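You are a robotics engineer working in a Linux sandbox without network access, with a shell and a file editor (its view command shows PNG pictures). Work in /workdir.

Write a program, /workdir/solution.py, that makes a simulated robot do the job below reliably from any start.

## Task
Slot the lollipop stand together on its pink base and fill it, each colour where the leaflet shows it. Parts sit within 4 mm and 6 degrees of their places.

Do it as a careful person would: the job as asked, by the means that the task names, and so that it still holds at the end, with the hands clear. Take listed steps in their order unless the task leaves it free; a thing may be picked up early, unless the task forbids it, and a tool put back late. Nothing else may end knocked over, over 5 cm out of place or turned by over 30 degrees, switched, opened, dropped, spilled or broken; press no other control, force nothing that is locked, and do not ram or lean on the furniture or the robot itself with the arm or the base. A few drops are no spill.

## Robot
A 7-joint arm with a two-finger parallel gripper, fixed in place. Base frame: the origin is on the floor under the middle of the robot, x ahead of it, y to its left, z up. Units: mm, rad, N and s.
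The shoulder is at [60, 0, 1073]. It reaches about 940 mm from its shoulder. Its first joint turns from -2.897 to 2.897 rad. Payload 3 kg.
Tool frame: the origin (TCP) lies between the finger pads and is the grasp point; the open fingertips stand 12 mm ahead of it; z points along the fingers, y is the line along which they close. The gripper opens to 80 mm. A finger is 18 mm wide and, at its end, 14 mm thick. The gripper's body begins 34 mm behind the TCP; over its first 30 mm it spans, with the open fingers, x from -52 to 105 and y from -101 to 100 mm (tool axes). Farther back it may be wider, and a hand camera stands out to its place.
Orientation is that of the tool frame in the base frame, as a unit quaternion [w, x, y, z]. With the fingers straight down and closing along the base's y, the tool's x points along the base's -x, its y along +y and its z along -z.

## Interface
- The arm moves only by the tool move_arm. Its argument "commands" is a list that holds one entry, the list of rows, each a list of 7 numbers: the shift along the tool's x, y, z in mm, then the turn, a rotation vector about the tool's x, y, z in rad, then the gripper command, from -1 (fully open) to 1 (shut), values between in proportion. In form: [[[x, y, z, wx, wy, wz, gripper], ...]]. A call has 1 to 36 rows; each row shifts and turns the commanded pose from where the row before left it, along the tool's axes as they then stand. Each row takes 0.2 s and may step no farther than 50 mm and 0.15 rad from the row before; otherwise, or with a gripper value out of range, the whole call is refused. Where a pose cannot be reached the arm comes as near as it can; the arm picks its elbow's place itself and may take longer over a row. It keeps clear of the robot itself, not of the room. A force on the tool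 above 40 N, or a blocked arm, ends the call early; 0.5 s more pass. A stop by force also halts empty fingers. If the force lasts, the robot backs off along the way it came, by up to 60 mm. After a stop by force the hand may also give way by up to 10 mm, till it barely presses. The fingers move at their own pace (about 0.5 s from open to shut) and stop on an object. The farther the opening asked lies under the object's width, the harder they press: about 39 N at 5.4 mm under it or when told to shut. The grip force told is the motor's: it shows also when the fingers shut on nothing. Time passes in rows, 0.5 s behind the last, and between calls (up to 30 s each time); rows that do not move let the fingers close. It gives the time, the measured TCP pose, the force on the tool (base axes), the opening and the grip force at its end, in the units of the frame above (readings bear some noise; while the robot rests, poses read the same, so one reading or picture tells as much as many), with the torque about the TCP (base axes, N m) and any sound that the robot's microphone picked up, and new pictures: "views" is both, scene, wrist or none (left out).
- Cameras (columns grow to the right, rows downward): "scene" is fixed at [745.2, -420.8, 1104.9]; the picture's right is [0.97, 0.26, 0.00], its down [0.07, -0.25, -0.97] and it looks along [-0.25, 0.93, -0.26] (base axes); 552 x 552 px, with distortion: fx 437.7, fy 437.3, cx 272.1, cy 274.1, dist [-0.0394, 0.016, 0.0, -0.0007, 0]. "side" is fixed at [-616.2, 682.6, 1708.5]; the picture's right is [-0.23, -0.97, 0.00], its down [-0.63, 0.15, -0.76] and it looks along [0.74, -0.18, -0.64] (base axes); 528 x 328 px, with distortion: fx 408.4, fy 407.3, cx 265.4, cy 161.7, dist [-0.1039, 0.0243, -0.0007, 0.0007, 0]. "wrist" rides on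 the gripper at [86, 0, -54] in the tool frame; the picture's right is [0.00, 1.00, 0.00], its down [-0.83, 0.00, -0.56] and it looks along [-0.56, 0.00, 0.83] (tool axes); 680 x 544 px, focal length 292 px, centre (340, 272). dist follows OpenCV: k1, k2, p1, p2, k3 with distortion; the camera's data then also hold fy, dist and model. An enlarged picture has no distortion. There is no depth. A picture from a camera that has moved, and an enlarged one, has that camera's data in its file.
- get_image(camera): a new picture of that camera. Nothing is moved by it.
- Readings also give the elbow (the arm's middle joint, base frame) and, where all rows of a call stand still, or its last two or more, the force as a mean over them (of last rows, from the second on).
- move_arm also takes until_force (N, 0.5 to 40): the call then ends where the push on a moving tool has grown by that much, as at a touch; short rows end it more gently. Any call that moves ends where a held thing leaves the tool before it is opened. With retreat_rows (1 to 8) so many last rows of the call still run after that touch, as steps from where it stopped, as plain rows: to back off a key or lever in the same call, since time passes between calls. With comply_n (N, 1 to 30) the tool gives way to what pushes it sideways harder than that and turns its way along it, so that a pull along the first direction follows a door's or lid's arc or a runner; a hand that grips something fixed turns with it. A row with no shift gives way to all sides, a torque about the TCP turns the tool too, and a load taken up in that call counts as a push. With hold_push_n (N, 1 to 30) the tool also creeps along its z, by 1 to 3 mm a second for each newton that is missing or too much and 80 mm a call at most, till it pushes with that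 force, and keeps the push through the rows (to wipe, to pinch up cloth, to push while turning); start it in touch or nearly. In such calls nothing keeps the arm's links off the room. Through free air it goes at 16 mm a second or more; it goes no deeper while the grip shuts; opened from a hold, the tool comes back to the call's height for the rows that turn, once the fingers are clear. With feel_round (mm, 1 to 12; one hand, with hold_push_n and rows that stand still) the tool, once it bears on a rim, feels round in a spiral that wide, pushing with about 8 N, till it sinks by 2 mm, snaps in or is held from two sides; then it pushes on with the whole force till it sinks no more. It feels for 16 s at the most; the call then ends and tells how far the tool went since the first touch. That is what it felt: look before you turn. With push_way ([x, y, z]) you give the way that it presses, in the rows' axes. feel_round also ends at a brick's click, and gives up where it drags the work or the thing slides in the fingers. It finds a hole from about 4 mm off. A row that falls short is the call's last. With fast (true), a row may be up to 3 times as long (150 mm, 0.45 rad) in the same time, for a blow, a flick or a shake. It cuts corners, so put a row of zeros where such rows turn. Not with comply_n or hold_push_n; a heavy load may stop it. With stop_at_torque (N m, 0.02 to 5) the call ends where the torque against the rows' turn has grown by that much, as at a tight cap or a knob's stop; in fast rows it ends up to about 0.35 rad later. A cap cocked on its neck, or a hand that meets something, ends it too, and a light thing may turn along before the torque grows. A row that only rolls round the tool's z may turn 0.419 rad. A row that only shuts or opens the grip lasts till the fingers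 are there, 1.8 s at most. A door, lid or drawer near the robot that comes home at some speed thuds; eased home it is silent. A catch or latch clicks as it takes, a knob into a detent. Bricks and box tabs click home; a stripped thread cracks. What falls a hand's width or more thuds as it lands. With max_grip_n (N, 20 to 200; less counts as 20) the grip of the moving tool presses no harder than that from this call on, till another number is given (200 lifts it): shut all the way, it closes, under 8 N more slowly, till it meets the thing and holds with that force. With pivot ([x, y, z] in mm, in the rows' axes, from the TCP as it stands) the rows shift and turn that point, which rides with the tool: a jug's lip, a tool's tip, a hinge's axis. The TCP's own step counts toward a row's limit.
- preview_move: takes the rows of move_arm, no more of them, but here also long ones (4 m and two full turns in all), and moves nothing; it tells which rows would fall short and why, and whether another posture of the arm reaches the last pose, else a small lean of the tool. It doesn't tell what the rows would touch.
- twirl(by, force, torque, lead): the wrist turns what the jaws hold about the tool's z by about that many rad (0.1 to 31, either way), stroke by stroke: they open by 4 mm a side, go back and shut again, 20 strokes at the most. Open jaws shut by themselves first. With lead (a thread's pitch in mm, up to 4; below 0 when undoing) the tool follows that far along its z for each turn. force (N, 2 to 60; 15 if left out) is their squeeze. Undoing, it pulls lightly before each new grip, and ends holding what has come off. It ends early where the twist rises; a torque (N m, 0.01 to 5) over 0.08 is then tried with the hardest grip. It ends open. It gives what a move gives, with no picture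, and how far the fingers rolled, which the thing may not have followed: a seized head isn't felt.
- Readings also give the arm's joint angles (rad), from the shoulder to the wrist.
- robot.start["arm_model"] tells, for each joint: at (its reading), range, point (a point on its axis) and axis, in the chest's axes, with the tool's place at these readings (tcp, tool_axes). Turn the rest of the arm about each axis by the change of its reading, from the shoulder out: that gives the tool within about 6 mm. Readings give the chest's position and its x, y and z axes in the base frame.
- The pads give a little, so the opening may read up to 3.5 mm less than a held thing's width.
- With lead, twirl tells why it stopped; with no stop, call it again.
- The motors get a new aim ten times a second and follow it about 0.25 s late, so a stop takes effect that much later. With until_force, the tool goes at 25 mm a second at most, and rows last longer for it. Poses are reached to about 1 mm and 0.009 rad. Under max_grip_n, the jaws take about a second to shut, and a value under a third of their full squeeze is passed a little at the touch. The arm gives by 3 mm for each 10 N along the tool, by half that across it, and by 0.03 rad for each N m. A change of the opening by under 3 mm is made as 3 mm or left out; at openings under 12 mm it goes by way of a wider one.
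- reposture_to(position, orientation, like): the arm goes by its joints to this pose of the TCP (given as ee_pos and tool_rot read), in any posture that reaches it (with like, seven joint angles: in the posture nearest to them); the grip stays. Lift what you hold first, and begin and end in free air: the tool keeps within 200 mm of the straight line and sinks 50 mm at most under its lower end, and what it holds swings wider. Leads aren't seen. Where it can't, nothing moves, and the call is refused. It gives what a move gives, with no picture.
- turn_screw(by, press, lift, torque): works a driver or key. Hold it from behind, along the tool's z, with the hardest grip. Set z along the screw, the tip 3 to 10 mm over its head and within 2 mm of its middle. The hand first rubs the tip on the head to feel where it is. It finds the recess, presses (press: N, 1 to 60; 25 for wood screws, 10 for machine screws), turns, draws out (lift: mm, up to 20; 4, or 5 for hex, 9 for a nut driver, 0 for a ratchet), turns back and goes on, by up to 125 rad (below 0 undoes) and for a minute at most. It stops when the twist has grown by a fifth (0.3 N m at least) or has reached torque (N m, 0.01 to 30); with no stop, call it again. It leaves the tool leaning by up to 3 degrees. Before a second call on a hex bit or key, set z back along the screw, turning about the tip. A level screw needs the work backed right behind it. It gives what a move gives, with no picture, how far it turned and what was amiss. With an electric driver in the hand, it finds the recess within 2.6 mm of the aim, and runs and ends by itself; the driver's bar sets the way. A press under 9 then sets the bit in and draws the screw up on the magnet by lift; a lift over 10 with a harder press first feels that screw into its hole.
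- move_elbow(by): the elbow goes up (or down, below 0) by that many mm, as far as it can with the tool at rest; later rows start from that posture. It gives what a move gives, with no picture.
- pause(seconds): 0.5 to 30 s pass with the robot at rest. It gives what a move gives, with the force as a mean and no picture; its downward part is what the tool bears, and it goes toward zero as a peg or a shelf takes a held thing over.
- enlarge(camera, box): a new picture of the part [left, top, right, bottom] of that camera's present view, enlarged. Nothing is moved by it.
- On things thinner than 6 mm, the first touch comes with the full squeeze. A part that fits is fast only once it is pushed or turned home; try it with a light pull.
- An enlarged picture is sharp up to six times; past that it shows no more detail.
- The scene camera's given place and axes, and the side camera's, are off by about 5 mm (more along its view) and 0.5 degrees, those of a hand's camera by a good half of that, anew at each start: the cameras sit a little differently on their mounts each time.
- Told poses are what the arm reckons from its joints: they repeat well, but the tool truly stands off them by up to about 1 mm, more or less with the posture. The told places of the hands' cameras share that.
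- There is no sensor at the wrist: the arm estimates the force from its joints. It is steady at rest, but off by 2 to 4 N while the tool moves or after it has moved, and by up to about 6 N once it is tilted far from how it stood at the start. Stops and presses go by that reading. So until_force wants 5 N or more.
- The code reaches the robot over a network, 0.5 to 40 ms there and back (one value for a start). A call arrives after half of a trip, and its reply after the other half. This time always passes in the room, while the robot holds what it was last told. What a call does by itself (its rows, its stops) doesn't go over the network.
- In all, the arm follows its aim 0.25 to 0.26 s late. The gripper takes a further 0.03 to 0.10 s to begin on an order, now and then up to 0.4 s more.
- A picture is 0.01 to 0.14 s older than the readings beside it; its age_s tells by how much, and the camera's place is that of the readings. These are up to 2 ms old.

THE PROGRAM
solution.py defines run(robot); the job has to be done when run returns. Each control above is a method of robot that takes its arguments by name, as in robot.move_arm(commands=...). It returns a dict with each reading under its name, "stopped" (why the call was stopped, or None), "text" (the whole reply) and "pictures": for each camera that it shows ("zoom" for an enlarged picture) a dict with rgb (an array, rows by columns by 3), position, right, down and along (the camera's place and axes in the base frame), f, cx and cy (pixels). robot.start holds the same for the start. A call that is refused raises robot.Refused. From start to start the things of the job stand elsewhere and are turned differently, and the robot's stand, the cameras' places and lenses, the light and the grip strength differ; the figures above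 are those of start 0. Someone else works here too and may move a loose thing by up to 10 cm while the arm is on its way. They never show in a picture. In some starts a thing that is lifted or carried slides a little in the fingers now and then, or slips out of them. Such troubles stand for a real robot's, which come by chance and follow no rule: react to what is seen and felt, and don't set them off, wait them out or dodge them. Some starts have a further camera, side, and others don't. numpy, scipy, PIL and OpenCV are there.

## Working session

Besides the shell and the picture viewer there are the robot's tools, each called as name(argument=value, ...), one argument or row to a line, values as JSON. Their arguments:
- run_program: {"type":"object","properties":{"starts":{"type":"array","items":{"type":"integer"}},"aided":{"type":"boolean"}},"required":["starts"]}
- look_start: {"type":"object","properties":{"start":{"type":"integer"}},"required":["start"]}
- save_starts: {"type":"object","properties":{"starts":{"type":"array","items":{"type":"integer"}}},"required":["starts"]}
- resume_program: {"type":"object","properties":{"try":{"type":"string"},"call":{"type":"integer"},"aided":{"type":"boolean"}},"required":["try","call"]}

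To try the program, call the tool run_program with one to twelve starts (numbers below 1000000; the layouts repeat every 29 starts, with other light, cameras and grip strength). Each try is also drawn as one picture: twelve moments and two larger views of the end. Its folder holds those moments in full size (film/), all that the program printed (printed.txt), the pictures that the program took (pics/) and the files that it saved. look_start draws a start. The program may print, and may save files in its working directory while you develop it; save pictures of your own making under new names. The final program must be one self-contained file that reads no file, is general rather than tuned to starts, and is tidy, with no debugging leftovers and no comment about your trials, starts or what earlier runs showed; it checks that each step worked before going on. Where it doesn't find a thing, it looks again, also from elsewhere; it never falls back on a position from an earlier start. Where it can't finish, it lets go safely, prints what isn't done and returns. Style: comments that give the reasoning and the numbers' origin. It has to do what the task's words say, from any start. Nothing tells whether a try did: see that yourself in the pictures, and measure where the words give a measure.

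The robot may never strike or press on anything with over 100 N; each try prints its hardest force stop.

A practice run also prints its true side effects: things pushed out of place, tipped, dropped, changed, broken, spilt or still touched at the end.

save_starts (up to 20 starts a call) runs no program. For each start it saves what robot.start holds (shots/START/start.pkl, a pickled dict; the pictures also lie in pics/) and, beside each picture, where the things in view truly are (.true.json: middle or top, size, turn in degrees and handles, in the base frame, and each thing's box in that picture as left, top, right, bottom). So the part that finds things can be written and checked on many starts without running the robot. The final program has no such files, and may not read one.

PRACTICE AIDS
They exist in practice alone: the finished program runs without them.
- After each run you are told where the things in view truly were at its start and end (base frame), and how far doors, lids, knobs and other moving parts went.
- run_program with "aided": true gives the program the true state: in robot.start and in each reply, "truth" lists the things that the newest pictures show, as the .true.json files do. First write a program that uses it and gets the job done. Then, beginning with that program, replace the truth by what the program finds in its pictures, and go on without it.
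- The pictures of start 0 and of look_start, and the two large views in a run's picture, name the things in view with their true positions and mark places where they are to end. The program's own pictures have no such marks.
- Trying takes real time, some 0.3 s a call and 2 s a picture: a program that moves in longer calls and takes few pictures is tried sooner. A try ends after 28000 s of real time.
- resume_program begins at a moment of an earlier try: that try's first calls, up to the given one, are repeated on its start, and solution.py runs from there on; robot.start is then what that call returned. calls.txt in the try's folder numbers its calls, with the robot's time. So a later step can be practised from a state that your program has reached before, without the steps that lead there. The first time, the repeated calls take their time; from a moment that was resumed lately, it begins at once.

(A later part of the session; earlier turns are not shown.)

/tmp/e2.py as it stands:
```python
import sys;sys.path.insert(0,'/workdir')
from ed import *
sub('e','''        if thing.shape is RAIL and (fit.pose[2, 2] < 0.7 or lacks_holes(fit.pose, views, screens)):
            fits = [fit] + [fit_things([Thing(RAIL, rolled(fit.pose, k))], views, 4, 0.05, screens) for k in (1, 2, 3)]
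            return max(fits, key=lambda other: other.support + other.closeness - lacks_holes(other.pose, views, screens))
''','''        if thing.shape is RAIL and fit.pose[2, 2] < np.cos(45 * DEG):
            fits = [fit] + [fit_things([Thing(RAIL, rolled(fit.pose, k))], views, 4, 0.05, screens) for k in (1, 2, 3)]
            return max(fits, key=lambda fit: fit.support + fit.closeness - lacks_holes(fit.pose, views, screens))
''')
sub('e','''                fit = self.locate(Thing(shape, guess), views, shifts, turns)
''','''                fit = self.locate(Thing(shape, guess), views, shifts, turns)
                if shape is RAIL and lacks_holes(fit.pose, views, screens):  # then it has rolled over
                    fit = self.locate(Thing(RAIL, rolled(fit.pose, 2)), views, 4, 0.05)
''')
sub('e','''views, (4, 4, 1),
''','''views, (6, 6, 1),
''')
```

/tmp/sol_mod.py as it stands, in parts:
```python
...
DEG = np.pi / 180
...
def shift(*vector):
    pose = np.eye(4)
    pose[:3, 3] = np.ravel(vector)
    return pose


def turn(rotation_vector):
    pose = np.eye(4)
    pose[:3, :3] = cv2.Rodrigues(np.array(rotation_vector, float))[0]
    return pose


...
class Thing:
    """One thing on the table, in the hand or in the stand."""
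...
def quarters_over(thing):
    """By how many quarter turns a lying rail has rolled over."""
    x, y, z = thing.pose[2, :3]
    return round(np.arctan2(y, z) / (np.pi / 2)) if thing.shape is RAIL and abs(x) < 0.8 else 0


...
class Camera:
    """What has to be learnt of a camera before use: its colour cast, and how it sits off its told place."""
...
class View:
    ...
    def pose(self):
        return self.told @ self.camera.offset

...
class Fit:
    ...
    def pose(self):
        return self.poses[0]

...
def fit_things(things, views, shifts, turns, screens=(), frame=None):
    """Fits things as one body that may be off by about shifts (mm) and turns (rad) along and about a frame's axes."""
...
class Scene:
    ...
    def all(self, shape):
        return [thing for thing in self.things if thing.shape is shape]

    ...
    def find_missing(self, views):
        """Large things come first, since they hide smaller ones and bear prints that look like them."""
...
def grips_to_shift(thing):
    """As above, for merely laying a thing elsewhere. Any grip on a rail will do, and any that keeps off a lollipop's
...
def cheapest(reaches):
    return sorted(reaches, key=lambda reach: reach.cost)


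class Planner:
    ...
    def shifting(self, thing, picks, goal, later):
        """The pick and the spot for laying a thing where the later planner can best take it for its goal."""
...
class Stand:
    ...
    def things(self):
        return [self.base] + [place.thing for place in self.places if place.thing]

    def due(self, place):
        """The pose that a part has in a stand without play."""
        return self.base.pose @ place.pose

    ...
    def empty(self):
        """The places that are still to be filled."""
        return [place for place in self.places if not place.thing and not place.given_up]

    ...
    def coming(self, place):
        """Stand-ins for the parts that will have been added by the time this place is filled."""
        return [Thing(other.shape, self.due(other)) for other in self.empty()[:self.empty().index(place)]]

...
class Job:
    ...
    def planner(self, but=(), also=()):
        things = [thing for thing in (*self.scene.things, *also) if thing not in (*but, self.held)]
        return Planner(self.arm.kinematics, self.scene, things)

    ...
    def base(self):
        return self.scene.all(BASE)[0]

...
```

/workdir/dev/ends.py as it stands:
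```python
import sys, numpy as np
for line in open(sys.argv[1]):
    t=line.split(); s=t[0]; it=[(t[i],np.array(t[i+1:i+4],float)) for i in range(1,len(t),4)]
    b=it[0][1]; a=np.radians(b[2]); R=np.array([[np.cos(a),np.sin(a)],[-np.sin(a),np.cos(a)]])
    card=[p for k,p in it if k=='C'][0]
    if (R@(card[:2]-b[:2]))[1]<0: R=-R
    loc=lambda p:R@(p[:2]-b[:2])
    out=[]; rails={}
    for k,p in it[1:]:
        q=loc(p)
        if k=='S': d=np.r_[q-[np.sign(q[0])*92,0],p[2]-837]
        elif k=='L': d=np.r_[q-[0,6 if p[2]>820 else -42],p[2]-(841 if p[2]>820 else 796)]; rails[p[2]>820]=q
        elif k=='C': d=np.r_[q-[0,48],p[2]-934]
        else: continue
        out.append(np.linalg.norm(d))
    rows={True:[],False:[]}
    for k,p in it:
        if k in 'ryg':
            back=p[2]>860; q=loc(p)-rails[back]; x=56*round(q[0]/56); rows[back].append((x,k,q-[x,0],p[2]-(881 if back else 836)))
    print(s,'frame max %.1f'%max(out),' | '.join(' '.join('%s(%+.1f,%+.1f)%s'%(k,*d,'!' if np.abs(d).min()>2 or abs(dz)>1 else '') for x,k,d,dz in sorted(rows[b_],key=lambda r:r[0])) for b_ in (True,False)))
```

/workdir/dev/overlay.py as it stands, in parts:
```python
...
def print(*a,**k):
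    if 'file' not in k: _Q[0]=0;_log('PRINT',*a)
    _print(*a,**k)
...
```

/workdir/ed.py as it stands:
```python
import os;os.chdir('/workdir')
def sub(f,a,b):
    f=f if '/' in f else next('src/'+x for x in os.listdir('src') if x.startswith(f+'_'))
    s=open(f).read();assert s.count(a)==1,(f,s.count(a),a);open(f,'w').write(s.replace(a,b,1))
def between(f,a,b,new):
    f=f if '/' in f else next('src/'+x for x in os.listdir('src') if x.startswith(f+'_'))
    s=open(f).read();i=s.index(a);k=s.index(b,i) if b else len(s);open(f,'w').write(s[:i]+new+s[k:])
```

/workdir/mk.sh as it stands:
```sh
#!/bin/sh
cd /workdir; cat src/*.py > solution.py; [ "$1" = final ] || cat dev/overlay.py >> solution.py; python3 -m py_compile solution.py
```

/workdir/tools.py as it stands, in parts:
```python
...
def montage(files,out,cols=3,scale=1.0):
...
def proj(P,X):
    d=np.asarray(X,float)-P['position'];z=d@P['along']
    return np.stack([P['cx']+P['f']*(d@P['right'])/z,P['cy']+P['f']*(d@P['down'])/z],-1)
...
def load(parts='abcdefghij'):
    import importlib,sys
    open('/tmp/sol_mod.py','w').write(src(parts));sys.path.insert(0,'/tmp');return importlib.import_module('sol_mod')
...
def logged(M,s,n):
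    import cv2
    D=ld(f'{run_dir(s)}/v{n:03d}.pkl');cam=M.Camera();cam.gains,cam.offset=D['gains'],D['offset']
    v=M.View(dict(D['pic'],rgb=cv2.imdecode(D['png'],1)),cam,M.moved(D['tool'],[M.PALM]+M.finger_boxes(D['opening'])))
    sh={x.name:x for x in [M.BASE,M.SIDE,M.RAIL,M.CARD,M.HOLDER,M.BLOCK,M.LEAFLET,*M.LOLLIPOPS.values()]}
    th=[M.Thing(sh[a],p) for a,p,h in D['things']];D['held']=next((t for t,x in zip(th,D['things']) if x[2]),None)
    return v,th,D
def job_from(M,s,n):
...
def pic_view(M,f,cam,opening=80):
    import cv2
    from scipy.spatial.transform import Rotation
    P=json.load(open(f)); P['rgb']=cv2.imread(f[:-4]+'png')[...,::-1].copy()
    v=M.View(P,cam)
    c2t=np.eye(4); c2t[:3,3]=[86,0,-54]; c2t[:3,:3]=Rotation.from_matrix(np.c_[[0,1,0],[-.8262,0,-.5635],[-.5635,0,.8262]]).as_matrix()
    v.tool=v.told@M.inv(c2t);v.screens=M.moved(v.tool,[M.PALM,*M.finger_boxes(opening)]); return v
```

View /workdir/v/m.png

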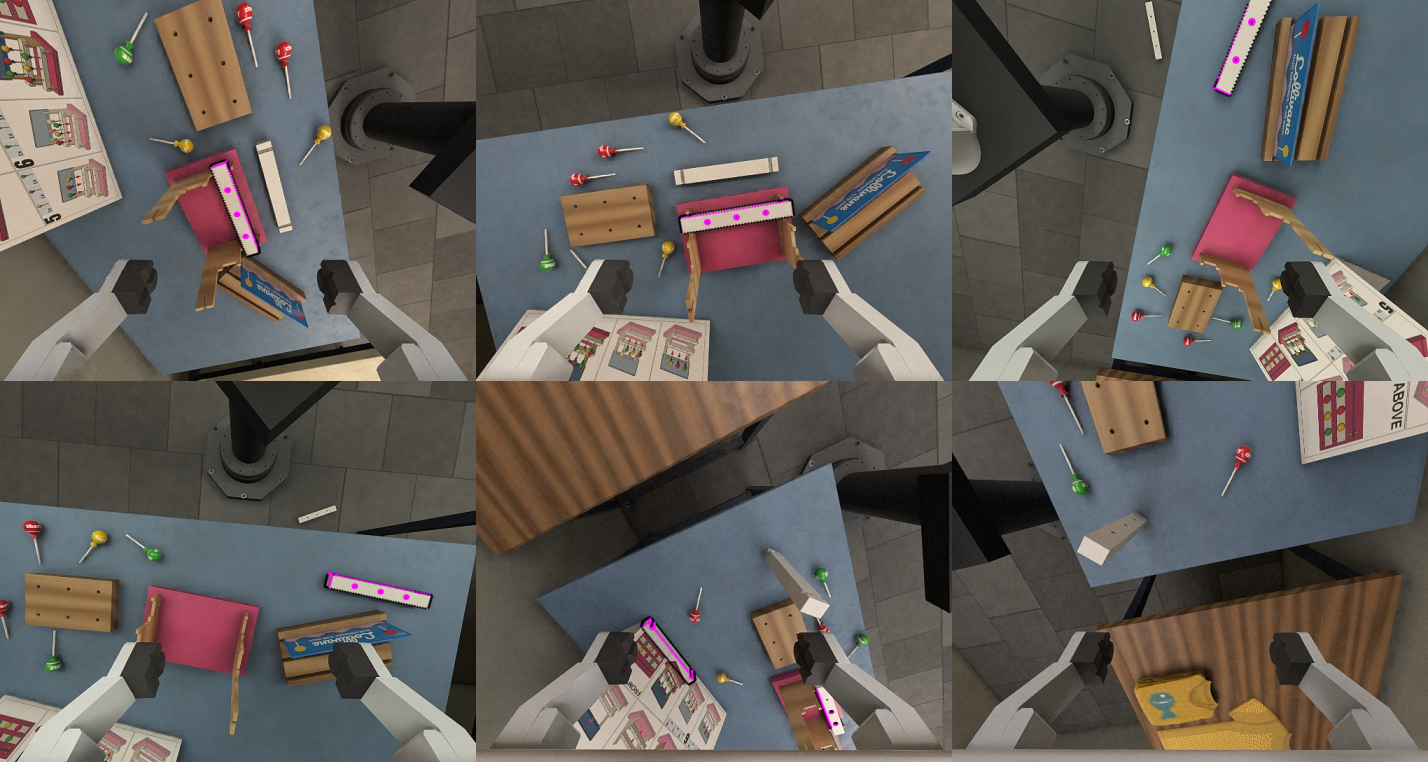

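```bash
cd /workdir && cat > /tmp/t3.py <<'E'
import sys,time;sys.path.insert(0,'/workdir')
from tools import *
np.set_printoptions(precision=2,suppress=True,linewidth=200)
M=load();from sol_mod import *
s='072_start3';j,v,D=job_from(M,s,46);V=[logged(M,s,n)[0] for n in (44,45,46)]
j.scene.find_missing(V);t=j.scene.things[-1];print(t.shape.name,t.middle,t.pose[:3,:3],quarters_over(t))
for k in (0,1):
    j.base.pose=j.base.pose@turn(np.pi*Z);j.stand=Stand(j.base,(['green','red','yellow'],['red','yellow','green']))
    for p in j.stand.places:
        for x in j.scene.all(p.shape):
            if norm(x.middle-Thing(p.shape,j.stand.due(p)).middle)<10: p.thing=x
    if len(j.stand.empty())<10: break
p=j.stand.empty()[0];print(p.name);pl=j.planner([t]);later=j.planner([t],j.stand.coming(p))
picks=cheapest(map(pl.for_arm,pl.picks(t,grips_to_shift(t))))
for r in picks[:60]:
    if r.cost<1000: h=inv(t.pose)@r.tool;print('%.1f x %d lean %d |'%(r.cost,h[0,3],np.arcsin(h[0,2])/DEG),end=' ')
print()
t0=time.time();print('as is',pl.shifting(t,picks[:12],j.stand.due(p),later)[0].cost,time.time()-t0)
t0=time.time();r,spot=pl.shifting(t,picks,j.stand.due(p),later);print('all',r.cost,time.time()-t0)
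if spot is not None: h=inv(t.pose)@r.tool;print(h[0,3],np.arcsin(h[0,2])/DEG,spot[:3,3],[k for k,q in enumerate(picks) if q.tool is r.tool])
pickle.dump(t.pose,open('/tmp/t3.pkl','wb'))
E
OMP_NUM_THREADS=1 python3 /tmp/t3.py
```

```text
rail [490.56 358.82 751.25] [[-0.7   0.71 -0.04]
 [ 0.71  0.7  -0.04]
 [-0.   -0.05 -1.  ]] -2
back rail

as is 1000.0 0.1523125171661377
all 1000.0 0.14105558395385742
```

```bash
cd /workdir && ./mk.sh final && python3 dev/lint.py; awk 'length>120' solution.py; grep -c "DEV OVERLAY\|deliberate" solution.py; cp solution.py dev/final_v9.py
```

```text
unused {'rim'}
unknown attr set()
long [] lines 2179
0
```

run_program(
  starts=[5078,5086,5087,5088,5089,5090,5091,5092,5093,5094,5095],
)

```text
start 5078: the program ran to its end; ended at 922 s after 617 calls; force stops 0; side effects: none; picture: runs/073_start5078/film.png
truly, at the start (base frame, mm): stand base middle [578.0, 456.0, 752.0], turned -44.0 degrees; stepped side middle [333.0, 643.0, 833.0], turned -13.0 degrees; stepped side middle [421.0, 668.0, 833.0], turned 167.0 degrees; drilled rail middle [221.0, 539.0, 751.0], turned 130.0 degrees; drilled rail middle [502.0, 335.0, 751.0], turned -41.0 degrees; header card middle [362.0, 591.0, 792.0], turned -13.0 degrees; red lollipop middle [671.0, 142.0, 748.0], turned 43.0 degrees; yellow lollipop middle [485.0, 247.0, 749.0], turned 17.0 degrees; green lollipop middle [867.0, 148.0, 748.0], turned 134.0 degrees; green lollipop middle [847.0, 233.0, 748.0], turned 173.0 degrees; red lollipop middle [588.0, 157.0, 748.0], turned 41.0 degrees; yellow lollipop middle [729.0, 370.0, 748.0], turned -74.0 degrees; panel holder middle [372.0, 634.0, 753.0], turned -13.0 degrees
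truly, at the end (base frame, mm): stand base middle [578.0, 456.0, 752.0], turned -44.0 degrees; stepped side middle [512.0, 520.0, 837.0], turned 46.0 degrees; stepped side middle [645.0, 393.0, 837.0], turned 46.0 degrees; drilled rail middle [584.0, 461.0, 841.0], turned -44.0 degrees; drilled rail middle [551.0, 426.0, 796.0], turned -44.0 degrees; header card middle [613.0, 491.0, 934.0], turned -44.0 degrees; red lollipop middle [508.0, 463.0, 836.0], turned 79.0 degrees; yellow lollipop middle [621.0, 421.0, 881.0], turned -88.0 degrees; green lollipop middle [589.0, 385.0, 836.0], turned 179.0 degrees; green lollipop middle [541.0, 498.0, 881.0], turned 131.0 degrees; red lollipop middle [582.0, 459.0, 881.0], turned 105.0 degrees; yellow lollipop middle [548.0, 424.0, 836.0], turned 92.0 degrees; drilled block middle [714.0, 219.0, 754.0], turned -45.0 degrees
Trying again: the green lollipop is not where it was
Trying again: the rail has slipped out
Trying again: the card has slid in the fingers

start 5086: the program ran to its end; ended at 931 s after 615 calls; force stops 0; side effects: none; picture: runs/073_start5086/film.png
truly, at the start (base frame, mm): stand base middle [453.0, 467.0, 752.0], turned -45.0 degrees; stepped side middle [210.0, 729.0, 833.0], turned -15.0 degrees; stepped side middle [299.0, 751.0, 833.0], turned 165.0 degrees; drilled rail middle [70.0, 654.0, 751.0], turned 147.0 degrees; drilled rail middle [304.0, 406.0, 751.0], turned -45.0 degrees; header card middle [237.0, 676.0, 792.0], turned -15.0 degrees; red lollipop middle [572.0, 110.0, 748.0], turned 150.0 degrees; yellow lollipop middle [397.0, 201.0, 745.0], turned 147.0 degrees; green lollipop middle [516.0, 611.0, 748.0], turned 152.0 degrees; green lollipop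 middle [756.0, 191.0, 748.0], turned 74.0 degrees; red lollipop middle [716.0, 326.0, 748.0], turned -136.0 degrees; yellow lollipop middle [638.0, 422.0, 748.0], turned 81.0 degrees; drilled block middle [608.0, 255.0, 754.0], turned -45.0 degrees; panel holder middle [248.0, 719.0, 753.0], turned -15.0 degrees
truly, at the end (base frame, mm): stand base middle [482.0, 549.0, 752.0], turned -47.0 degrees; stepped side middle [420.0, 616.0, 837.0], turned 43.0 degrees; stepped side middle [546.0, 482.0, 837.0], turned 43.0 degrees; drilled rail middle [487.0, 554.0, 841.0], turned 133.0 degrees; drilled rail middle [452.0, 521.0, 796.0], turned -47.0 degrees; header card middle [517.0, 583.0, 934.0], turned -47.0 degrees; red lollipop middle [412.0, 559.0, 836.0], turned 108.0 degrees; yellow lollipop middle [523.0, 511.0, 881.0], turned 156.0 degrees; green lollipop middle [447.0, 592.0, 881.0], turned 125.0 degrees; green lollipop middle [488.0, 478.0, 836.0], turned -169.0 degrees; red lollipop middle [485.0, 552.0, 881.0], turned 118.0 degrees; yellow lollipop middle [450.0, 520.0, 836.0], turned 148.0 degrees; drilled block middle [608.0, 255.0, 754.0], turned -45.0 degrees; leaflet middle [877.0, 428.0, 873.0], turned -40.0 degrees
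Trying again: the stand is not where it was

start 5087: the program ran to its end; ended at 978 s after 629 calls; force stops 0; side effects: none; picture: runs/073_start5087/film.png
truly, at the start (base frame, mm): stand base middle [561.0, 348.0, 752.0], turned -44.0 degrees; stepped side middle [346.0, 618.0, 833.0], turned -18.0 degrees; stepped side middle [435.0, 635.0, 833.0], turned 162.0 degrees; drilled rail middle [302.0, 446.0, 751.0], turned -64.0 degrees; drilled rail middle [593.0, 69.0, 751.0], turned 137.0 degrees; header card middle [370.0, 564.0, 792.0], turned -18.0 degrees; red lollipop middle [730.0, 229.0, 748.0], turned -152.0 degrees; yellow lollipop middle [850.0, -6.0, 748.0], turned -69.0 degrees; green lollipop middle [612.0, 150.0, 748.0], turned 12.0 degrees; green lollipop middle [807.0, 239.0, 748.0], turned 40.0 degrees; red lollipop middle [517.0, 194.0, 748.0], turned 64.0 degrees; yellow lollipop middle [900.0, 134.0, 748.0], turned -64.0 degrees; drilled block middle [714.0, 148.0, 754.0], turned -45.0 degrees
truly, at the end (base frame, mm): stand base middle [561.0, 348.0, 752.0], turned -44.0 degrees; stepped side middle [495.0, 412.0, 837.0], turned 46.0 degrees; stepped side middle [628.0, 284.0, 837.0], turned 46.0 degrees; drilled rail middle [533.0, 318.0, 796.0], turned 136.0 degrees; drilled rail middle [566.0, 353.0, 841.0], turned -44.0 degrees; header card middle [594.0, 383.0, 934.0], turned -44.0 degrees; red lollipop middle [564.0, 350.0, 881.0], turned 113.0 degrees; yellow lollipop middle [604.0, 312.0, 881.0], turned 146.0 degrees; green lollipop middle [571.0, 277.0, 836.0], turned -109.0 degrees; green lollipop middle [523.0, 390.0, 881.0], turned 124.0 degrees; red lollipop middle [491.0, 355.0, 836.0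], turned 113.0 degrees; yellow lollipop middle [531.0, 315.0, 836.0], turned 152.0 degrees; drilled block middle [702.0, 137.0, 754.0], turned -43.0 degrees
Trying again: the side has slid in the fingers
Trying again: the card has slid in the fingers
Trying again: the green lollipop is not where it was
Trying again: the green lollipop had to be pushed into the open

start 5088: the program ran to its end; ended at 910 s after 608 calls; force stops 0; side effects: none; picture: runs/073_start5088/film.png
truly, at the start (base frame, mm): stand base middle [357.0, 498.0, 752.0], turned 32.0 degrees; stepped side middle [169.0, 735.0, 833.0], turned -19.0 degrees; stepped side middle [259.0, 750.0, 833.0], turned 161.0 degrees; drilled rail middle [98.0, 617.0, 751.0], turned 135.0 degrees; drilled rail middle [217.0, 359.0, 751.0], turned 120.0 degrees; header card middle [192.0, 680.0, 792.0], turned -19.0 degrees; red lollipop middle [689.0, 178.0, 748.0], turned 116.0 degrees; yellow lollipop middle [594.0, 476.0, 748.0], turned -126.0 degrees; green lollipop middle [715.0, 338.0, 748.0], turned 55.0 degrees; green lollipop middle [416.0, 258.0, 748.0], turned 36.0 degrees; red lollipop middle [570.0, 374.0, 748.0], turned -154.0 degrees; yellow lollipop middle [432.0, 173.0, 748.0], turned -105.0 degrees; drilled block middle [537.0, 255.0, 754.0], turned -45.0 degrees
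truly, at the end (base frame, mm): stand base middle [357.0, 498.0, 752.0], turned 32.0 degrees; stepped side middle [279.0, 449.0, 837.0], turned 122.0 degrees; stepped side middle [434.0, 548.0, 837.0], turned 123.0 degrees; drilled rail middle [353.0, 505.0, 841.0], turned 32.0 degrees; drilled rail middle [379.0, 464.0, 796.0], turned 32.0 degrees; header card middle [331.0, 540.0, 934.0], turned -148.0 degrees; red lollipop middle [333.0, 431.0, 836.0], turned -175.0 degrees; yellow lollipop middle [402.0, 532.0, 881.0], turned -141.0 degrees; green lollipop middle [307.0, 472.0, 881.0], turned 176.0 degrees; green lollipop middle [428.0, 492.0, 836.0], turned -161.0 degrees; red lollipop middle [354.0, 501.0, 881.0], turned -180.0 degrees; yellow lollipop middle [380.0, 461.0, 836.0], turned 169.0 degrees; drilled block middle [538.0, 255.0, 754.0], turned -45.0 degrees
Trying again: the rail has slipped out
Trying again: the rail is not where it was
Trying again: the rail is not where it was
Trying again: the rail has slipped out

start 5089: the program ran to its end; ended at 984 s after 659 calls; force stops 0; side effects: none; picture: runs/073_start5089/film.png
truly, at the start (base frame, mm): stand base middle [482.0, 356.0, 752.0], turned -41.0 degrees; stepped side middle [267.0, 599.0, 833.0], turned -58.0 degrees; stepped side middle [346.0, 555.0, 833.0], turned 122.0 degrees; drilled rail middle [204.0, 459.0, 751.0], turned 142.0 degrees; drilled rail middle [364.0, 220.0, 751.0], turned -53.0 degrees; header card middle [250.0, 542.0, 792.0], turned -58.0 degrees; red lollipop middle [810.0, 112.0, 748.0], turned 101.0 degrees; yellow lollipop middle [682.0, 302.0, 748.0], turned -30.0 degrees; green lollipop middle [535.0, 53.0, 748.0],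 turned 176.0 degrees; green lollipop middle [610.0, 56.0, 748.0], turned -140.0 degrees; red lollipop middle [757.0, 211.0, 748.0], turned 133.0 degrees; yellow lollipop middle [494.0, 146.0, 748.0], turned -42.0 degrees; panel holder middle [288.0, 565.0, 753.0], turned -58.0 degrees; drilled block middle [643.0, 148.0, 754.0], turned -45.0 degrees
truly, at the end (base frame, mm): stand base middle [482.0, 357.0, 752.0], turned -41.0 degrees; stepped side middle [413.0, 417.0, 837.0], turned 49.0 degrees; stepped side middle [552.0, 297.0, 837.0], turned 49.0 degrees; drilled rail middle [455.0, 326.0, 796.0], turned -41.0 degrees; drilled rail middle [487.0, 362.0, 841.0], turned -41.0 degrees; header card middle [514.0, 393.0, 934.0], turned 139.0 degrees; red lollipop middle [485.0, 360.0, 881.0], turned 154.0 degrees; yellow lollipop middle [454.0, 323.0, 836.0], turned 145.0 degrees; green lollipop middle [496.0, 286.0, 836.0], turned 153.0 degrees; green lollipop middle [442.0, 396.0, 881.0], turned 123.0 degrees; red lollipop middle [412.0, 360.0, 836.0], turned 120.0 degrees; yellow lollipop middle [527.0, 323.0, 881.0], turned 127.0 degrees; drilled block middle [643.0, 148.0, 754.0], turned -45.0 degrees
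Trying again: the arm was stopped on its way

start 5090: the program ran to its end; ended at 941 s after 617 calls; force stops 0; side effects: none; picture: runs/073_start5090/film.png
truly, at the start (base frame, mm): stand base middle [552.0, 402.0, 752.0], turned -47.0 degrees; stepped side middle [372.0, 684.0, 833.0], turned -38.0 degrees; stepped side middle [462.0, 669.0, 833.0], turned 142.0 degrees; drilled rail middle [249.0, 564.0, 751.0], turned -38.0 degrees; drilled rail middle [406.0, 328.0, 751.0], turned -43.0 degrees; header card middle [376.0, 625.0, 792.0], turned -38.0 degrees; red lollipop middle [624.0, 481.0, 748.0], turned 75.0 degrees; yellow lollipop middle [554.0, 195.0, 748.0], turned -143.0 degrees; green lollipop middle [902.0, 222.0, 748.0], turned 12.0 degrees; green lollipop middle [633.0, 135.0, 748.0], turned -56.0 degrees; red lollipop middle [791.0, 346.0, 748.0], turned 84.0 degrees; yellow lollipop middle [704.0, 78.0, 748.0], turned 88.0 degrees; drilled block middle [714.0, 219.0, 754.0], turned -45.0 degrees
truly, at the end (base frame, mm): stand base middle [552.0, 402.0, 752.0], turned -47.0 degrees; stepped side middle [489.0, 470.0, 837.0], turned 43.0 degrees; stepped side middle [615.0, 335.0, 837.0], turned 43.0 degrees; drilled rail middle [557.0, 407.0, 841.0], turned -47.0 degrees; drilled rail middle [521.0, 374.0, 796.0], turned 133.0 degrees; header card middle [587.0, 435.0, 934.0], turned 133.0 degrees; red lollipop middle [554.0, 405.0, 881.0], turned 144.0 degrees; yellow lollipop middle [593.0, 363.0, 881.0], turned 139.0 degrees; green lollipop middle [557.0, 331.0, 836.0], turned -152.0 degrees; green lollipop middle [517.0, 445.0, 881.0], turned 113.0 degrees; red lollipop middle [481.0, 414.0, 836.0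], turned 100.0 degrees; yellow lollipop middle [519.0, 372.0, 836.0], turned 114.0 degrees; drilled block middle [714.0, 219.0, 754.0], turned -45.0 degrees
Trying again: the green lollipop has slipped out

start 5091: the program ran to its end; ended at 979 s after 748 calls; force stops 0; side effects: none; picture: runs/073_start5091/film.png
truly, at the start (base frame, mm): stand base middle [436.0, 566.0, 752.0], turned 44.0 degrees; stepped side middle [204.0, 715.0, 833.0], turned -11.0 degrees; stepped side middle [291.0, 742.0, 833.0], turned 169.0 degrees; drilled rail middle [86.0, 620.0, 751.0], turned -49.0 degrees; drilled rail middle [306.0, 355.0, 751.0], turned -44.0 degrees; header card middle [235.0, 664.0, 792.0], turned -11.0 degrees; red lollipop middle [540.0, 401.0, 748.0], turned -58.0 degrees; yellow lollipop middle [650.0, 184.0, 748.0], turned 145.0 degrees; green lollipop middle [445.0, 283.0, 748.0], turned -137.0 degrees; green lollipop middle [435.0, 220.0, 748.0], turned -122.0 degrees; red lollipop middle [551.0, 142.0, 748.0], turned 174.0 degrees; yellow lollipop middle [719.0, 190.0, 748.0], turned 90.0 degrees; drilled block middle [573.0, 290.0, 754.0], turned -45.0 degrees
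truly, at the end (base frame, mm): stand base middle [436.0, 566.0, 752.0], turned 44.0 degrees; stepped side middle [369.0, 503.0, 837.0], turned 134.0 degrees; stepped side middle [502.0, 630.0, 837.0], turned 134.0 degrees; drilled rail middle [431.0, 570.0, 841.0], turned -136.0 degrees; drilled rail middle [464.0, 536.0, 796.0], turned -136.0 degrees; header card middle [402.0, 600.0, 934.0], turned -136.0 degrees; red lollipop middle [433.0, 568.0, 881.0], turned -104.0 degrees; yellow lollipop middle [474.0, 607.0, 881.0], turned -58.0 degrees; green lollipop middle [393.0, 529.0, 881.0], turned -149.0 degrees; green lollipop middle [507.0, 573.0, 836.0], turned -166.0 degrees; red lollipop middle [426.0, 496.0, 836.0], turned -172.0 degrees; yellow lollipop middle [466.0, 534.0, 836.0], turned -137.0 degrees; drilled block middle [573.0, 290.0, 754.0], turned -45.0 degrees; leaflet middle [810.0, 382.0, 873.0], turned -46.0 degrees
Trying again: the red lollipop had to be pushed into the open
Trying again: the green lollipop in the back rail does not go in
Trying again: the green lollipop in the back rail does not go in

start 5092: the program ran to its end; ended at 779 s after 551 calls; force stops 0; side effects: none; picture: runs/073_start5092/film.png
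truly, at the start (base frame, mm): stand base middle [485.0, 461.0, 752.0], turned -43.0 degrees; stepped side middle [297.0, 739.0, 833.0], turned -69.0 degrees; stepped side middle [366.0, 680.0, 833.0], turned 111.0 degrees; drilled rail middle [152.0, 553.0, 751.0], turned -58.0 degrees; drilled rail middle [439.0, 277.0, 751.0], turned 133.0 degrees; header card middle [270.0, 687.0, 792.0], turned -69.0 degrees; red lollipop middle [600.0, 76.0, 748.0], turned 48.0 degrees; yellow lollipop middle [734.0, 288.0, 748.0], turned 118.0 degrees; green lollipop middle [571.0, 176.0, 748.0], turned -130.0 degrees; green lollipop middle [831.0, 211.0, 748.0], turned 10.0 degrees; red lollipop middle [760.0, 157.0, 748.0], turned 13.0 degrees; yellow lollipop middle [663.0, 360.0, 748.0], turned 89.0 degrees; panel holder middle [311.0, 702.0, 753.0], turned -69.0 degrees; drilled block middle [643.0, 219.0, 754.0], turned -45.0 degrees
truly, at the end (base frame, mm): stand base middle [485.0, 461.0, 752.0], turned -43.0 degrees; stepped side middle [418.0, 524.0, 837.0], turned 47.0 degrees; stepped side middle [553.0, 399.0, 837.0], turned 47.0 degrees; drilled rail middle [490.0, 466.0, 841.0], turned 137.0 degrees; drilled rail middle [457.0, 431.0, 796.0], turned 137.0 degrees; header card middle [517.0, 497.0, 934.0], turned 137.0 degrees; red lollipop middle [488.0, 463.0, 881.0], turned 96.0 degrees; yellow lollipop middle [455.0, 429.0, 836.0], turned 149.0 degrees; green lollipop middle [496.0, 391.0, 836.0], turned 174.0 degrees; green lollipop middle [447.0, 501.0, 881.0], turned 89.0 degrees; red lollipop middle [414.0, 467.0, 836.0], turned 99.0 degrees; yellow lollipop middle [528.0, 426.0, 881.0], turned 137.0 degrees; drilled block middle [643.0, 219.0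, 754.0], turned -45.0 degrees; leaflet middle [846.0, 474.0, 873.0], turned -52.0 degrees
Trying again: the green lollipop had to be pushed into the open

start 5093: the program ran to its end; ended at 637 s after 456 calls; force stops 0; side effects: none; picture: runs/073_start5093/film.png
truly, at the start (base frame, mm): stand base middle [561.0, 358.0, 752.0], turned 90.0 degrees; stepped side middle [579.0, 664.0, 833.0], turned -89.0 degrees; stepped side middle [625.0, 586.0, 833.0], turned 91.0 degrees; drilled rail middle [424.0, 629.0, 751.0], turned 86.0 degrees; drilled rail middle [423.0, 389.0, 751.0], turned -87.0 degrees; header card middle [536.0, 623.0, 792.0], turned -89.0 degrees; red lollipop middle [724.0, -67.0, 748.0], turned 140.0 degrees; yellow lollipop middle [748.0, 201.0, 748.0], turned 30.0 degrees; green lollipop middle [430.0, 2.0, 748.0], turned 5.0 degrees; green lollipop middle [396.0, 224.0, 748.0], turned -33.0 degrees; red lollipop middle [468.0, 97.0, 748.0], turned -177.0 degrees; yellow lollipop middle [492.0, 209.0, 748.0], turned -64.0 degrees
truly, at the end (base frame, mm): stand base middle [561.0, 358.0, 752.0], turned 90.0 degrees; stepped side middle [561.0, 450.0, 837.0], turned 0.0 degrees; stepped side middle [562.0, 266.0, 837.0], turned 0.0 degrees; drilled rail middle [568.0, 358.0, 841.0], turned 90.0 degrees; drilled rail middle [520.0, 358.0, 796.0], turned -90.0 degrees; header card middle [610.0, 358.0, 934.0], turned -90.0 degrees; red lollipop middle [565.0, 357.0, 881.0], turned 81.0 degrees; yellow lollipop middle [517.0, 357.0, 836.0], turned 90.0 degrees; green lollipop middle [565.0, 413.0, 881.0], turned 85.0 degrees; green lollipop middle [517.0, 301.0, 836.0], turned 145.0 degrees; red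 lollipop middle [516.0, 414.0, 836.0], turned 79.0 degrees; yellow lollipop middle [565.0, 301.0, 881.0], turned 114.0 degrees; drilled block middle [560.0, 100.0, 754.0], turned -90.0 degrees

start 5094: the program ran to its end; ended at 956 s after 631 calls; force stops 0; side effects: none; picture: runs/073_start5094/film.png
truly, at the start (base frame, mm): stand base middle [434.0, 452.0, 752.0], turned -47.0 degrees; stepped side middle [257.0, 745.0, 833.0], turned -62.0 degrees; stepped side middle [333.0, 695.0, 833.0], turned 118.0 degrees; drilled rail middle [180.0, 573.0, 751.0], turned 114.0 degrees; drilled rail middle [388.0, 316.0, 751.0], turned 137.0 degrees; header card middle [236.0, 690.0, 792.0], turned -62.0 degrees; red lollipop middle [519.0, 131.0, 748.0], turned 33.0 degrees; yellow lollipop middle [750.0, 111.0, 748.0], turned -45.0 degrees; green lollipop middle [326.0, 291.0, 748.0], turned -144.0 degrees; green lollipop middle [717.0, 375.0, 748.0], turned -74.0 degrees; red lollipop middle [518.0, 338.0, 749.0], turned 153.0 degrees; yellow lollipop middle [545.0, 188.0, 748.0], turned -156.0 degrees; panel holder middle [275.0, 710.0, 753.0], turned -62.0 degrees
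truly, at the end (base frame, mm): stand base middle [434.0, 452.0, 752.0], turned -47.0 degrees; stepped side middle [372.0, 520.0, 837.0], turned 43.0 degrees; stepped side middle [497.0, 385.0, 837.0], turned 43.0 degrees; drilled rail middle [439.0, 458.0, 841.0], turned 133.0 degrees; drilled rail middle [405.0, 424.0, 796.0], turned 133.0 degrees; header card middle [469.0, 486.0, 934.0], turned -47.0 degrees; red lollipop middle [437.0, 455.0, 881.0], turned 144.0 degrees; yellow lollipop middle [475.0, 414.0, 881.0], turned 151.0 degrees; green lollipop middle [399.0, 497.0, 881.0], turned 142.0 degrees; green lollipop middle [440.0, 381.0, 836.0], turned 151.0 degrees; red lollipop middle [365.0, 463.0, 836.0], turned -71.0 degrees; yellow lollipop middle [403.0, 423.0, 836.0], turned 137.0 degrees; drilled block middle [609.0, 253.0, 754.0], turned -45.0 degrees; leaflet middle [806.0, 549.0, 873.0], turned -38.0 degrees
Trying again: the rail has slipped out
Trying again: the rail has slipped out
Trying again: the rail is not where it was

start 5095: the program ran to its end; ended at 706 s after 503 calls; force stops 0; side effects: none; picture: runs/073_start5095/film.png
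truly, at the start (base frame, mm): stand base middle [548.0, 440.0, 752.0], turned -51.0 degrees; stepped side middle [312.0, 680.0, 833.0], turned -29.0 degrees; stepped side middle [403.0, 680.0, 833.0], turned 151.0 degrees; drilled rail middle [197.0, 620.0, 751.0], turned -52.0 degrees; drilled rail middle [398.0, 377.0, 751.0], turned 139.0 degrees; header card middle [326.0, 622.0, 792.0], turned -29.0 degrees; red lollipop middle [865.0, 147.0, 748.0], turned -44.0 degrees; yellow lollipop middle [782.0, 436.0, 749.0], turned -128.0 degrees; green lollipop middle [830.0, 270.0, 748.0], turned 143.0 degrees; green lollipop middle [522.0, 225.0, 748.0], turned -167.0 degrees; red lollipop middle [691.0, 74.0, 748.0], turned -43.0 degrees; yellow lollipop middle [608.0, 158.0, 748.0], turned -87.0 degrees; panel holder middle [347.0, 660.0, 753.0], turned -29.0 degrees
truly, at the end (base frame, mm): stand base middle [549.0, 440.0, 752.0], turned -51.0 degrees; stepped side middle [491.0, 512.0, 837.0], turned 39.0 degrees; stepped side middle [607.0, 369.0, 837.0], turned 39.0 degrees; drilled rail middle [554.0, 444.0, 841.0], turned 129.0 degrees; drilled rail middle [517.0, 414.0, 796.0], turned 129.0 degrees; header card middle [586.0, 471.0, 934.0], turned -51.0 degrees; red lollipop middle [479.0, 457.0, 836.0], turned 86.0 degrees; yellow lollipop middle [587.0, 399.0, 881.0], turned 150.0 degrees; green lollipop middle [517.0, 486.0, 881.0], turned 136.0 degrees; green lollipop middle [549.0, 369.0, 836.0], turned 141.0 degrees; red lollipop middle [552.0, 442.0, 881.0], turned 133.0 degrees; yellow lollipop middle [515.0, 412.0, 836.0], turned 136.0 degrees; drilled block middle [714.0, 219.0, 754.0], turned -45.0 degrees
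```

```bash
cd /workdir && cat > ends/073.txt <<'E'
5078 B 578 456 -44 S 512 520 837 S 645 393 837 L 584 461 841 L 551 426 796 C 613 491 934 r 508 463 836 y 621 421 881 g 589 385 836 g 541 498 881 r 582 459 881 y 548 424 836
5086 B 482 549 -47 S 420 616 837 S 546 482 837 L 487 554 841 L 452 521 796 C 517 583 934 r 412 559 836 y 523 511 881 g 447 592 881 g 488 478 836 r 485 552 881 y 450 520 836
5087 B 561 348 -44 S 495 412 837 S 628 284 837 L 533 318 796 L 566 353 841 C 594 383 934 r 564 350 881 y 604 312 881 g 571 277 836 g 523 390 881 r 491 355 836 y 531 315 836
5088 B 357 498 32 S 279 449 837 S 434 548 837 L 353 505 841 L 379 464 796 C 331 540 934 r 333 431 836 y 402 532 881 g 307 472 881 g 428 492 836 r 354 501 881 y 380 461 836
5089 B 482 357 -41 S 413 417 837 S 552 297 837 L 455 326 796 L 487 362 841 C 514 393 934 r 485 360 881 y 454 323 836 g 496 286 836 g 442 396 881 r 412 360 836 y 527 323 881
5090 B 552 402 -47 S 489 470 837 S 615 335 837 L 557 407 841 L 521 374 796 C 587 435 934 r 554 405 881 y 593 363 881 g 557 331 836 g 517 445 881 r 481 414 836 y 519 372 836
5091 B 436 566 44 S 369 503 837 S 502 630 837 L 431 570 841 L 464 536 796 C 402 600 934 r 433 568 881 y 474 607 881 g 393 529 881 g 507 573 836 r 426 496 836 y 466 534 836
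5092 B 485 461 -43 S 418 524 837 S 553 399 837 L 490 466 841 L 457 431 796 C 517 497 934 r 488 463 881 y 455 429 836 g 496 391 836 g 447 501 881 r 414 467 836 y 528 426 881
5093 B 561 358 90 S 561 450 837 S 562 266 837 L 568 358 841 L 520 358 796 C 610 358 934 r 565 357 881 y 517 357 836 g 565 413 881 g 517 301 836 r 516 414 836 y 565 301 881
5094 B 434 452 -47 S 372 520 837 S 497 385 837 L 439 458 841 L 405 424 796 C 469 486 934 r 437 455 881 y 475 414 881 g 399 497 881 g 440 381 836 r 365 463 836 y 403 423 836
5095 B 549 440 -51 S 491 512 837 S 607 369 837 L 554 444 841 L 517 414 796 C 586 471 934 r 479 457 836 y 587 399 881 g 517 486 881 g 549 369 836 r 552 442 881 y 515 412 836
E
python3 dev/ends.py ends/073.txt; python3 dev/e2.py ends/073.txt; cat dev/e2.py; cat dev/tilts.py; OMP_NUM_THREADS=1 timeout 500 python3 dev/tilts.py 073; ls runs/073_start5087/film
```

```text
5078 frame max 2.2 g(-0.6,-3.3) r(-0.0,-2.8) y(-1.6,-3.1) | r(-0.6,-3.3) y(-0.8,-3.5) g(-0.2,-3.1)
5086 frame max 1.3 g(+0.9,-3.3) r(+0.1,-2.8) y(+0.0,-3.0) | r(+0.9,-3.3) y(-0.6,-2.1) g(+0.0,-3.0)
5087 frame max 1.2 g(-0.6,-3.3) r(+0.6,-3.5) y(-0.2,-3.1) | r(+0.1,-2.6) y(+0.6,-3.5) g(-0.2,-3.1)
5088 frame max 2.1 g(-0.5,-3.6) r(-1.3,-3.9) y(-0.1,-3.1) | r(-0.5,-3.6) y(-0.7,-3.1) g(+0.4,-2.2)
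5089 frame max 1.2 g(-0.3,-3.9) r(-0.2,-2.8) y(-0.2,-3.2) | r(+1.2,-2.6) y(+1.2,-2.9) g(+1.2,-3.3)
5090 frame max 1.1 g(+0.9,-3.3) r(-0.6,-3.6) y(+0.7,-3.7) | r(-0.5,-2.0) y(+0.1,-2.8) g(+0.0,-3.0)
5091 frame max 1.2 g(+0.2,-3.1) r(+0.0,-2.8) y(+0.6,-3.3) | r(+0.9,-2.4) y(+0.0,-2.8) g(+0.6,-3.3)
5092 frame max 1.2 g(+0.7,-3.7) r(+0.6,-3.6) y(-0.9,-3.3) | r(-0.0,-3.0) y(-0.1,-2.8) g(-0.2,-2.7)
5093 frame max 1.0 g(+1.0,-3.0) r(+1.0,-3.0) y(+1.0,-3.0) | r(+0.0,-4.0) y(+1.0,-3.0) g(+1.0,-3.0)
5094 frame max 2.0 g(+0.2,-2.7) r(+0.8,-3.5) y(+0.7,-3.7) | r(+0.2,-2.7) y(-0.6,-2.1) g(-0.7,-3.7)
5095 frame max 0.8 g(+0.1,-2.3) r(+0.3,-2.8) y(-0.3,-2.7) | r(-1.3,-2.5) y(+0.3,-2.8) g(-0.9,-3.5)
5078 [1.4 1.8 2.  1.2 1.3 1.9]
5086 [2.3 2.2 2.2 2.3 1.8 1.4]
5087 [2.6 2.1 2.3 2.1 1.7 2.9]
5088 [1.6 1.6 1.  1.4 2.1 1.7]
5089 [1.8 2.3 2.8 2.6 1.8 2.3]
5090 [2.6 2.7 2.9 2.3 2.1 2.7]
5091 [2.6 2.6 3.1 2.  1.8 1.9]
5092 [2.6 1.9 1.9 2.6 1.8 2.6]
5093 [2.3 2.1 2.  2.4 2.7 2.5]
5094 [1.8 1.8 1.4 1.8 1.6 0.5]
5095 [2.1 2.3 1.9 2.9 2.4 2.1]
S [0.05 0.55] [0.34 0.18] [0.   0.69]
L [0.05 1.1 ] [0.54 0.46] [0.04 1.03]
C [-0.25  0.57] [0.78 0.51] [-0.49  0.26]
lol [ 0.11 -1.97] [0.65 0.51] [ 0.2  -1.99]
import sys, numpy as np
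A={}
for fn in sys.argv[1:]:
  for line in open(fn):
    t=line.split(); s=t[0]; it=[(t[i],np.array(t[i+1:i+4],float)) for i in range(1,len(t),4)]
    b=it[0][1]
    S=[p for k,p in it if k=='S']
    d=S[1][:2]-S[0][:2]; a=np.arctan2(d[1],d[0])
    R=np.array([[np.cos(a),np.sin(a)],[-np.sin(a),np.cos(a)]])
    card=[p for k,p in it if k=='C'][0]
    if (R@(card[:2]-b[:2]))[1]<0: R=-R
    loc=lambda p:R@(p[:2]-b[:2])
    o=[]
    for k,p in it[1:]:
        q=loc(p)
        if k=='S': A.setdefault('S',[]).append(q-[np.sign(q[0])*92,0])
        elif k=='L': A.setdefault('L',[]).append(q-[0,6 if p[2]>820 else -42])
        elif k=='C': A.setdefault('C',[]).append(q-[0,48])
        else:
            e=q-[56*round(q[0]/56),6 if p[2]>860 else -42]; A.setdefault('lol',[]).append(e); o.append(np.linalg.norm(e))
    print(s,np.round(o,1))
for k,v in A.items():
    v=np.array(v); print(k,v.mean(0).round(2),v.std(0).round(2),np.median(v,0).round(2))
import sys; sys.path.insert(0,'/workdir')
from tools import *
M=load()
from sol_mod import *
run=sys.argv[1]
for line in open(f'/workdir/ends/{run}.txt'):
    t=line.split(); d=f'/workdir/runs/{run}_start{t[0]}'
    it=[(t[i],np.array(t[i+1:i+4],float)) for i in range(1,len(t),4)]
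    b=it[0][1]; card=[p for k,p in it if k=='C'][0]
    cam=Camera()
    def view(f):
        P=json.load(open(f)); P['rgb']=cv2.imread(f[:-4]+'png')[...,::-1].copy()
        v=View(P,cam)
        c2t=np.eye(4); c2t[:3,3]=[86,0,-54]; c2t[:3,:3]=Rotation.from_matrix(np.c_[[0,1,0],[-.83,0,-.56],[-.56,0,.83]]).as_matrix()
        v.screens=moved(v.told@inv(c2t),[PALM,*finger_boxes(80)]); return v
    fs=sorted(glob.glob(d+'/pics/*_wrist.json'))
    pose=max(alike_poses(BASE,shift(b[0],b[1],740)@turn(b[2]*DEG*Z)),key=lambda p:p[:2,1]@(card[:2]-b[:2]))
    base=Thing(BASE,pose); vs=[view(f) for f in fs[2:10]]
    for _ in range(2): f=calibrate(cam,base,vs); base.pose=f.pose
    if not f.good: cam.offset=np.eye(4); base.pose=pose
    st=Stand(base,(['green','red','yellow'],['red','yellow','green']))
    sc=Scene(); sc.things=[base]; sc.table_height=740
    for p in st.places: p.thing=Thing(p.shape,st.due(p)); sc.things.append(p.thing)
    vs=[view(f) for f in fs[-3:]]; st.fit(vs,sc); out=[]
    for p in st.places[5:]:
        st.sits(p,vs,sc); r=st.sits(p,vs,sc); l=st.lean(p); out.append('%s%s(%+.1f,%+.1f)%s'%(p.name[0],p.name.split()[-2][0],*l,'' if r else '?'))
    print(t[0],'' if f.good else 'uncal',*out)
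5078  yb(-1.6,-6.4) rb(+1.0,-5.8) gb(-0.8,-5.8) gf(+0.8,-5.7) yf(-0.9,-6.6) rf(+0.4,-5.7)
5086 uncal gb(+3.3,-3.5) rb(+1.9,-1.5) yb(+1.6,-3.5) rf(+1.1,-1.6) yf(+0.0,+1.8) gf(+2.4,-3.0)
5087  yb(-1.1,-5.7) rb(-0.6,-5.6) gb(-2.1,-6.1) gf(+1.1,-6.1) yf(+1.9,-6.7) rf(+0.5,-4.3)
5088  yb(+0.3,-5.9) rb(-1.6,-5.7) gb(-1.7,-5.6) gf(+0.7,-6.3) yf(-1.5,-6.4) rf(-0.9,-5.3)
5089  yb(+0.1,-5.7) rb(-0.3,-5.8) gb(+0.1,-6.2) gf(+1.6,-6.3) yf(+0.3,-6.1) rf(-0.1,-5.0)
5090  yb(+2.1,-5.5) rb(-0.1,-5.7) gb(+1.3,-5.9) gf(+0.6,-5.9) yf(-0.5,-6.1) rf(-1.4,-5.9)
5091  yb(+0.5,-6.2) rb(-1.1,-5.7) gb(-0.9,-6.5) gf(+0.4,-5.6) yf(-1.7,-5.8) rf(+0.2,-5.1)
5092  yb(-0.8,-5.3) rb(+1.1,-5.5) gb(+0.5,-6.0) gf(-0.4,-5.7) yf(-0.8,-6.0) rf(-0.2,-5.9)
5093  gb(+1.7,-5.0) rb(+1.1,-5.2) yb(+2.1,-5.7) rf(-0.0,-6.1) yf(+0.7,-5.6) gf(+2.2,-5.7)
5094  gb(-0.4,-5.8) rb(+0.9,-5.7) yb(+0.7,-6.0) rf(+0.5,-5.7) yf(-0.3,-4.8) gf(-0.6,-6.1)
5095  yb(-0.8,-5.4) gb(+0.8,-5.2) rb(-1.2,-5.3) gf(-0.7,-5.2) rf(-1.4,-6.1) yf(+0.3,-5.7)
00_0s.png
01_61s.png
02_85s.png
03_126s.png
04_181s.png
05_250s.png
06_311s.png
07_428s.png
08_589s.png
09_768s.png
10_852s.png
11_978s.png
```

```bash
cd /workdir && cat > /tmp/v2.py <<'E'
import sys;sys.path.insert(0,'/workdir')
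from tools import *
import cv2
ims=[]
for line in open('ends/073.txt'):
    t=line.split();b=np.array([float(t[2]),float(t[3]),850.])
    f=sorted(glob.glob(f'runs/073_start{t[0]}/pics/*_wrist.json'))[-1]
    P={k:np.array(v) for k,v in json.load(open(f)).items() if k in('position','along','right','down','cx','cy','f')}
    im=cv2.getRectSubPix(cv2.imread(f[:-4]+'png'),(340,340),tuple(map(float,proj(P,b))))
    cv2.putText(im,t[0],(5,20),0,.7,(0,255,255),2);ims.append(im)
montage(ims,'v/m.png',4,1)
ims=[];b=np.array([708,143,760.])
for f in sorted(glob.glob('runs/073_start5087/pics/*_wrist.json')):
    P={k:np.array(v) for k,v in json.load(open(f)).items() if k in('position','along','right','down','cx','cy','f')}
    u=proj(P,b)
    if (b-P['position'])@P['along']>0 and 40<u[0]<640 and 20<u[1]<520: ims.append(f)
M=load();cam=M.Camera();last=None;show=[]
for f in ims:
    v=pic_view(M,f,cam,40);r=[]
    for x,y,a in ((714,148,-45),(702,137,-43)):
        r.append(M.fit_things([M.Thing(M.BLOCK,M.shift(x,y,740)@M.turn(a*M.DEG*M.Z))],[v],2,.01).share)
    print(f[-14:-11],'%.1f/%.1f'%tuple(r),end='; ')
E
OMP_NUM_THREADS=1 python3 /tmp/v2.py
```

```text
000 1.0/0.6; 004 1.0/0.6; 007 1.0/0.7; 009 1.0/0.6; 011 1.0/0.6; 019 1.0/0.6; 022 0.9/0.6; 026 1.0/0.5; 031 1.0/1.0; 039 1.0/1.0; 046 1.0/0.4; 113 0.0/0.0; 127 0.5/0.8; 134 0.4/0.8; 146 0.2/0.5; 149 0.3/0.4; 151 0.2/0.4; 156 0.8/1.0; 168 0.6/0.6; 174 0.6/0.7; 216 0.5/0.2; 218 0.1/0.5; 225 0.2/0.6; 234 0.8/1.0; 249 0.1/0.2; 251 0.2/0.3; 255 0.2/0.2; 260 0.4/0.6; 292 0.0/0.0; 306 0.0/0.7; 312 0.0/0.0; 323 0.5/0.5; 325 0.5/0.5; 328 0.4/0.4; 334 0.7/0.5; 423 0.3/1.0; 429 0.4/0.8; 432 0.8/0.9; 436 0.7/0.9; 441 0.4/1.0; 444 0.4/1.0; 456 0.5/1.0; 459 0.5/1.0; 465 0.7/1.0; 521 0.3/0.9; 523 0.3/1.0; 527 0.3/1.0; 559 0.5/1.0; 599 0.7/1.0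; 614 0.5/0.8; 620 0.5/0.8; 624 0.4/0.5; 628 0.7/0.5; 636 0.6/0.8; 644 0.6/0.9; 647 0.7/1.0; 651 0.4/1.0; 658 0.4/1.0; 665 0.4/1.0; 674 0.6/0.9; 677 0.7/1.0; 681 0.4/1.0; 
```

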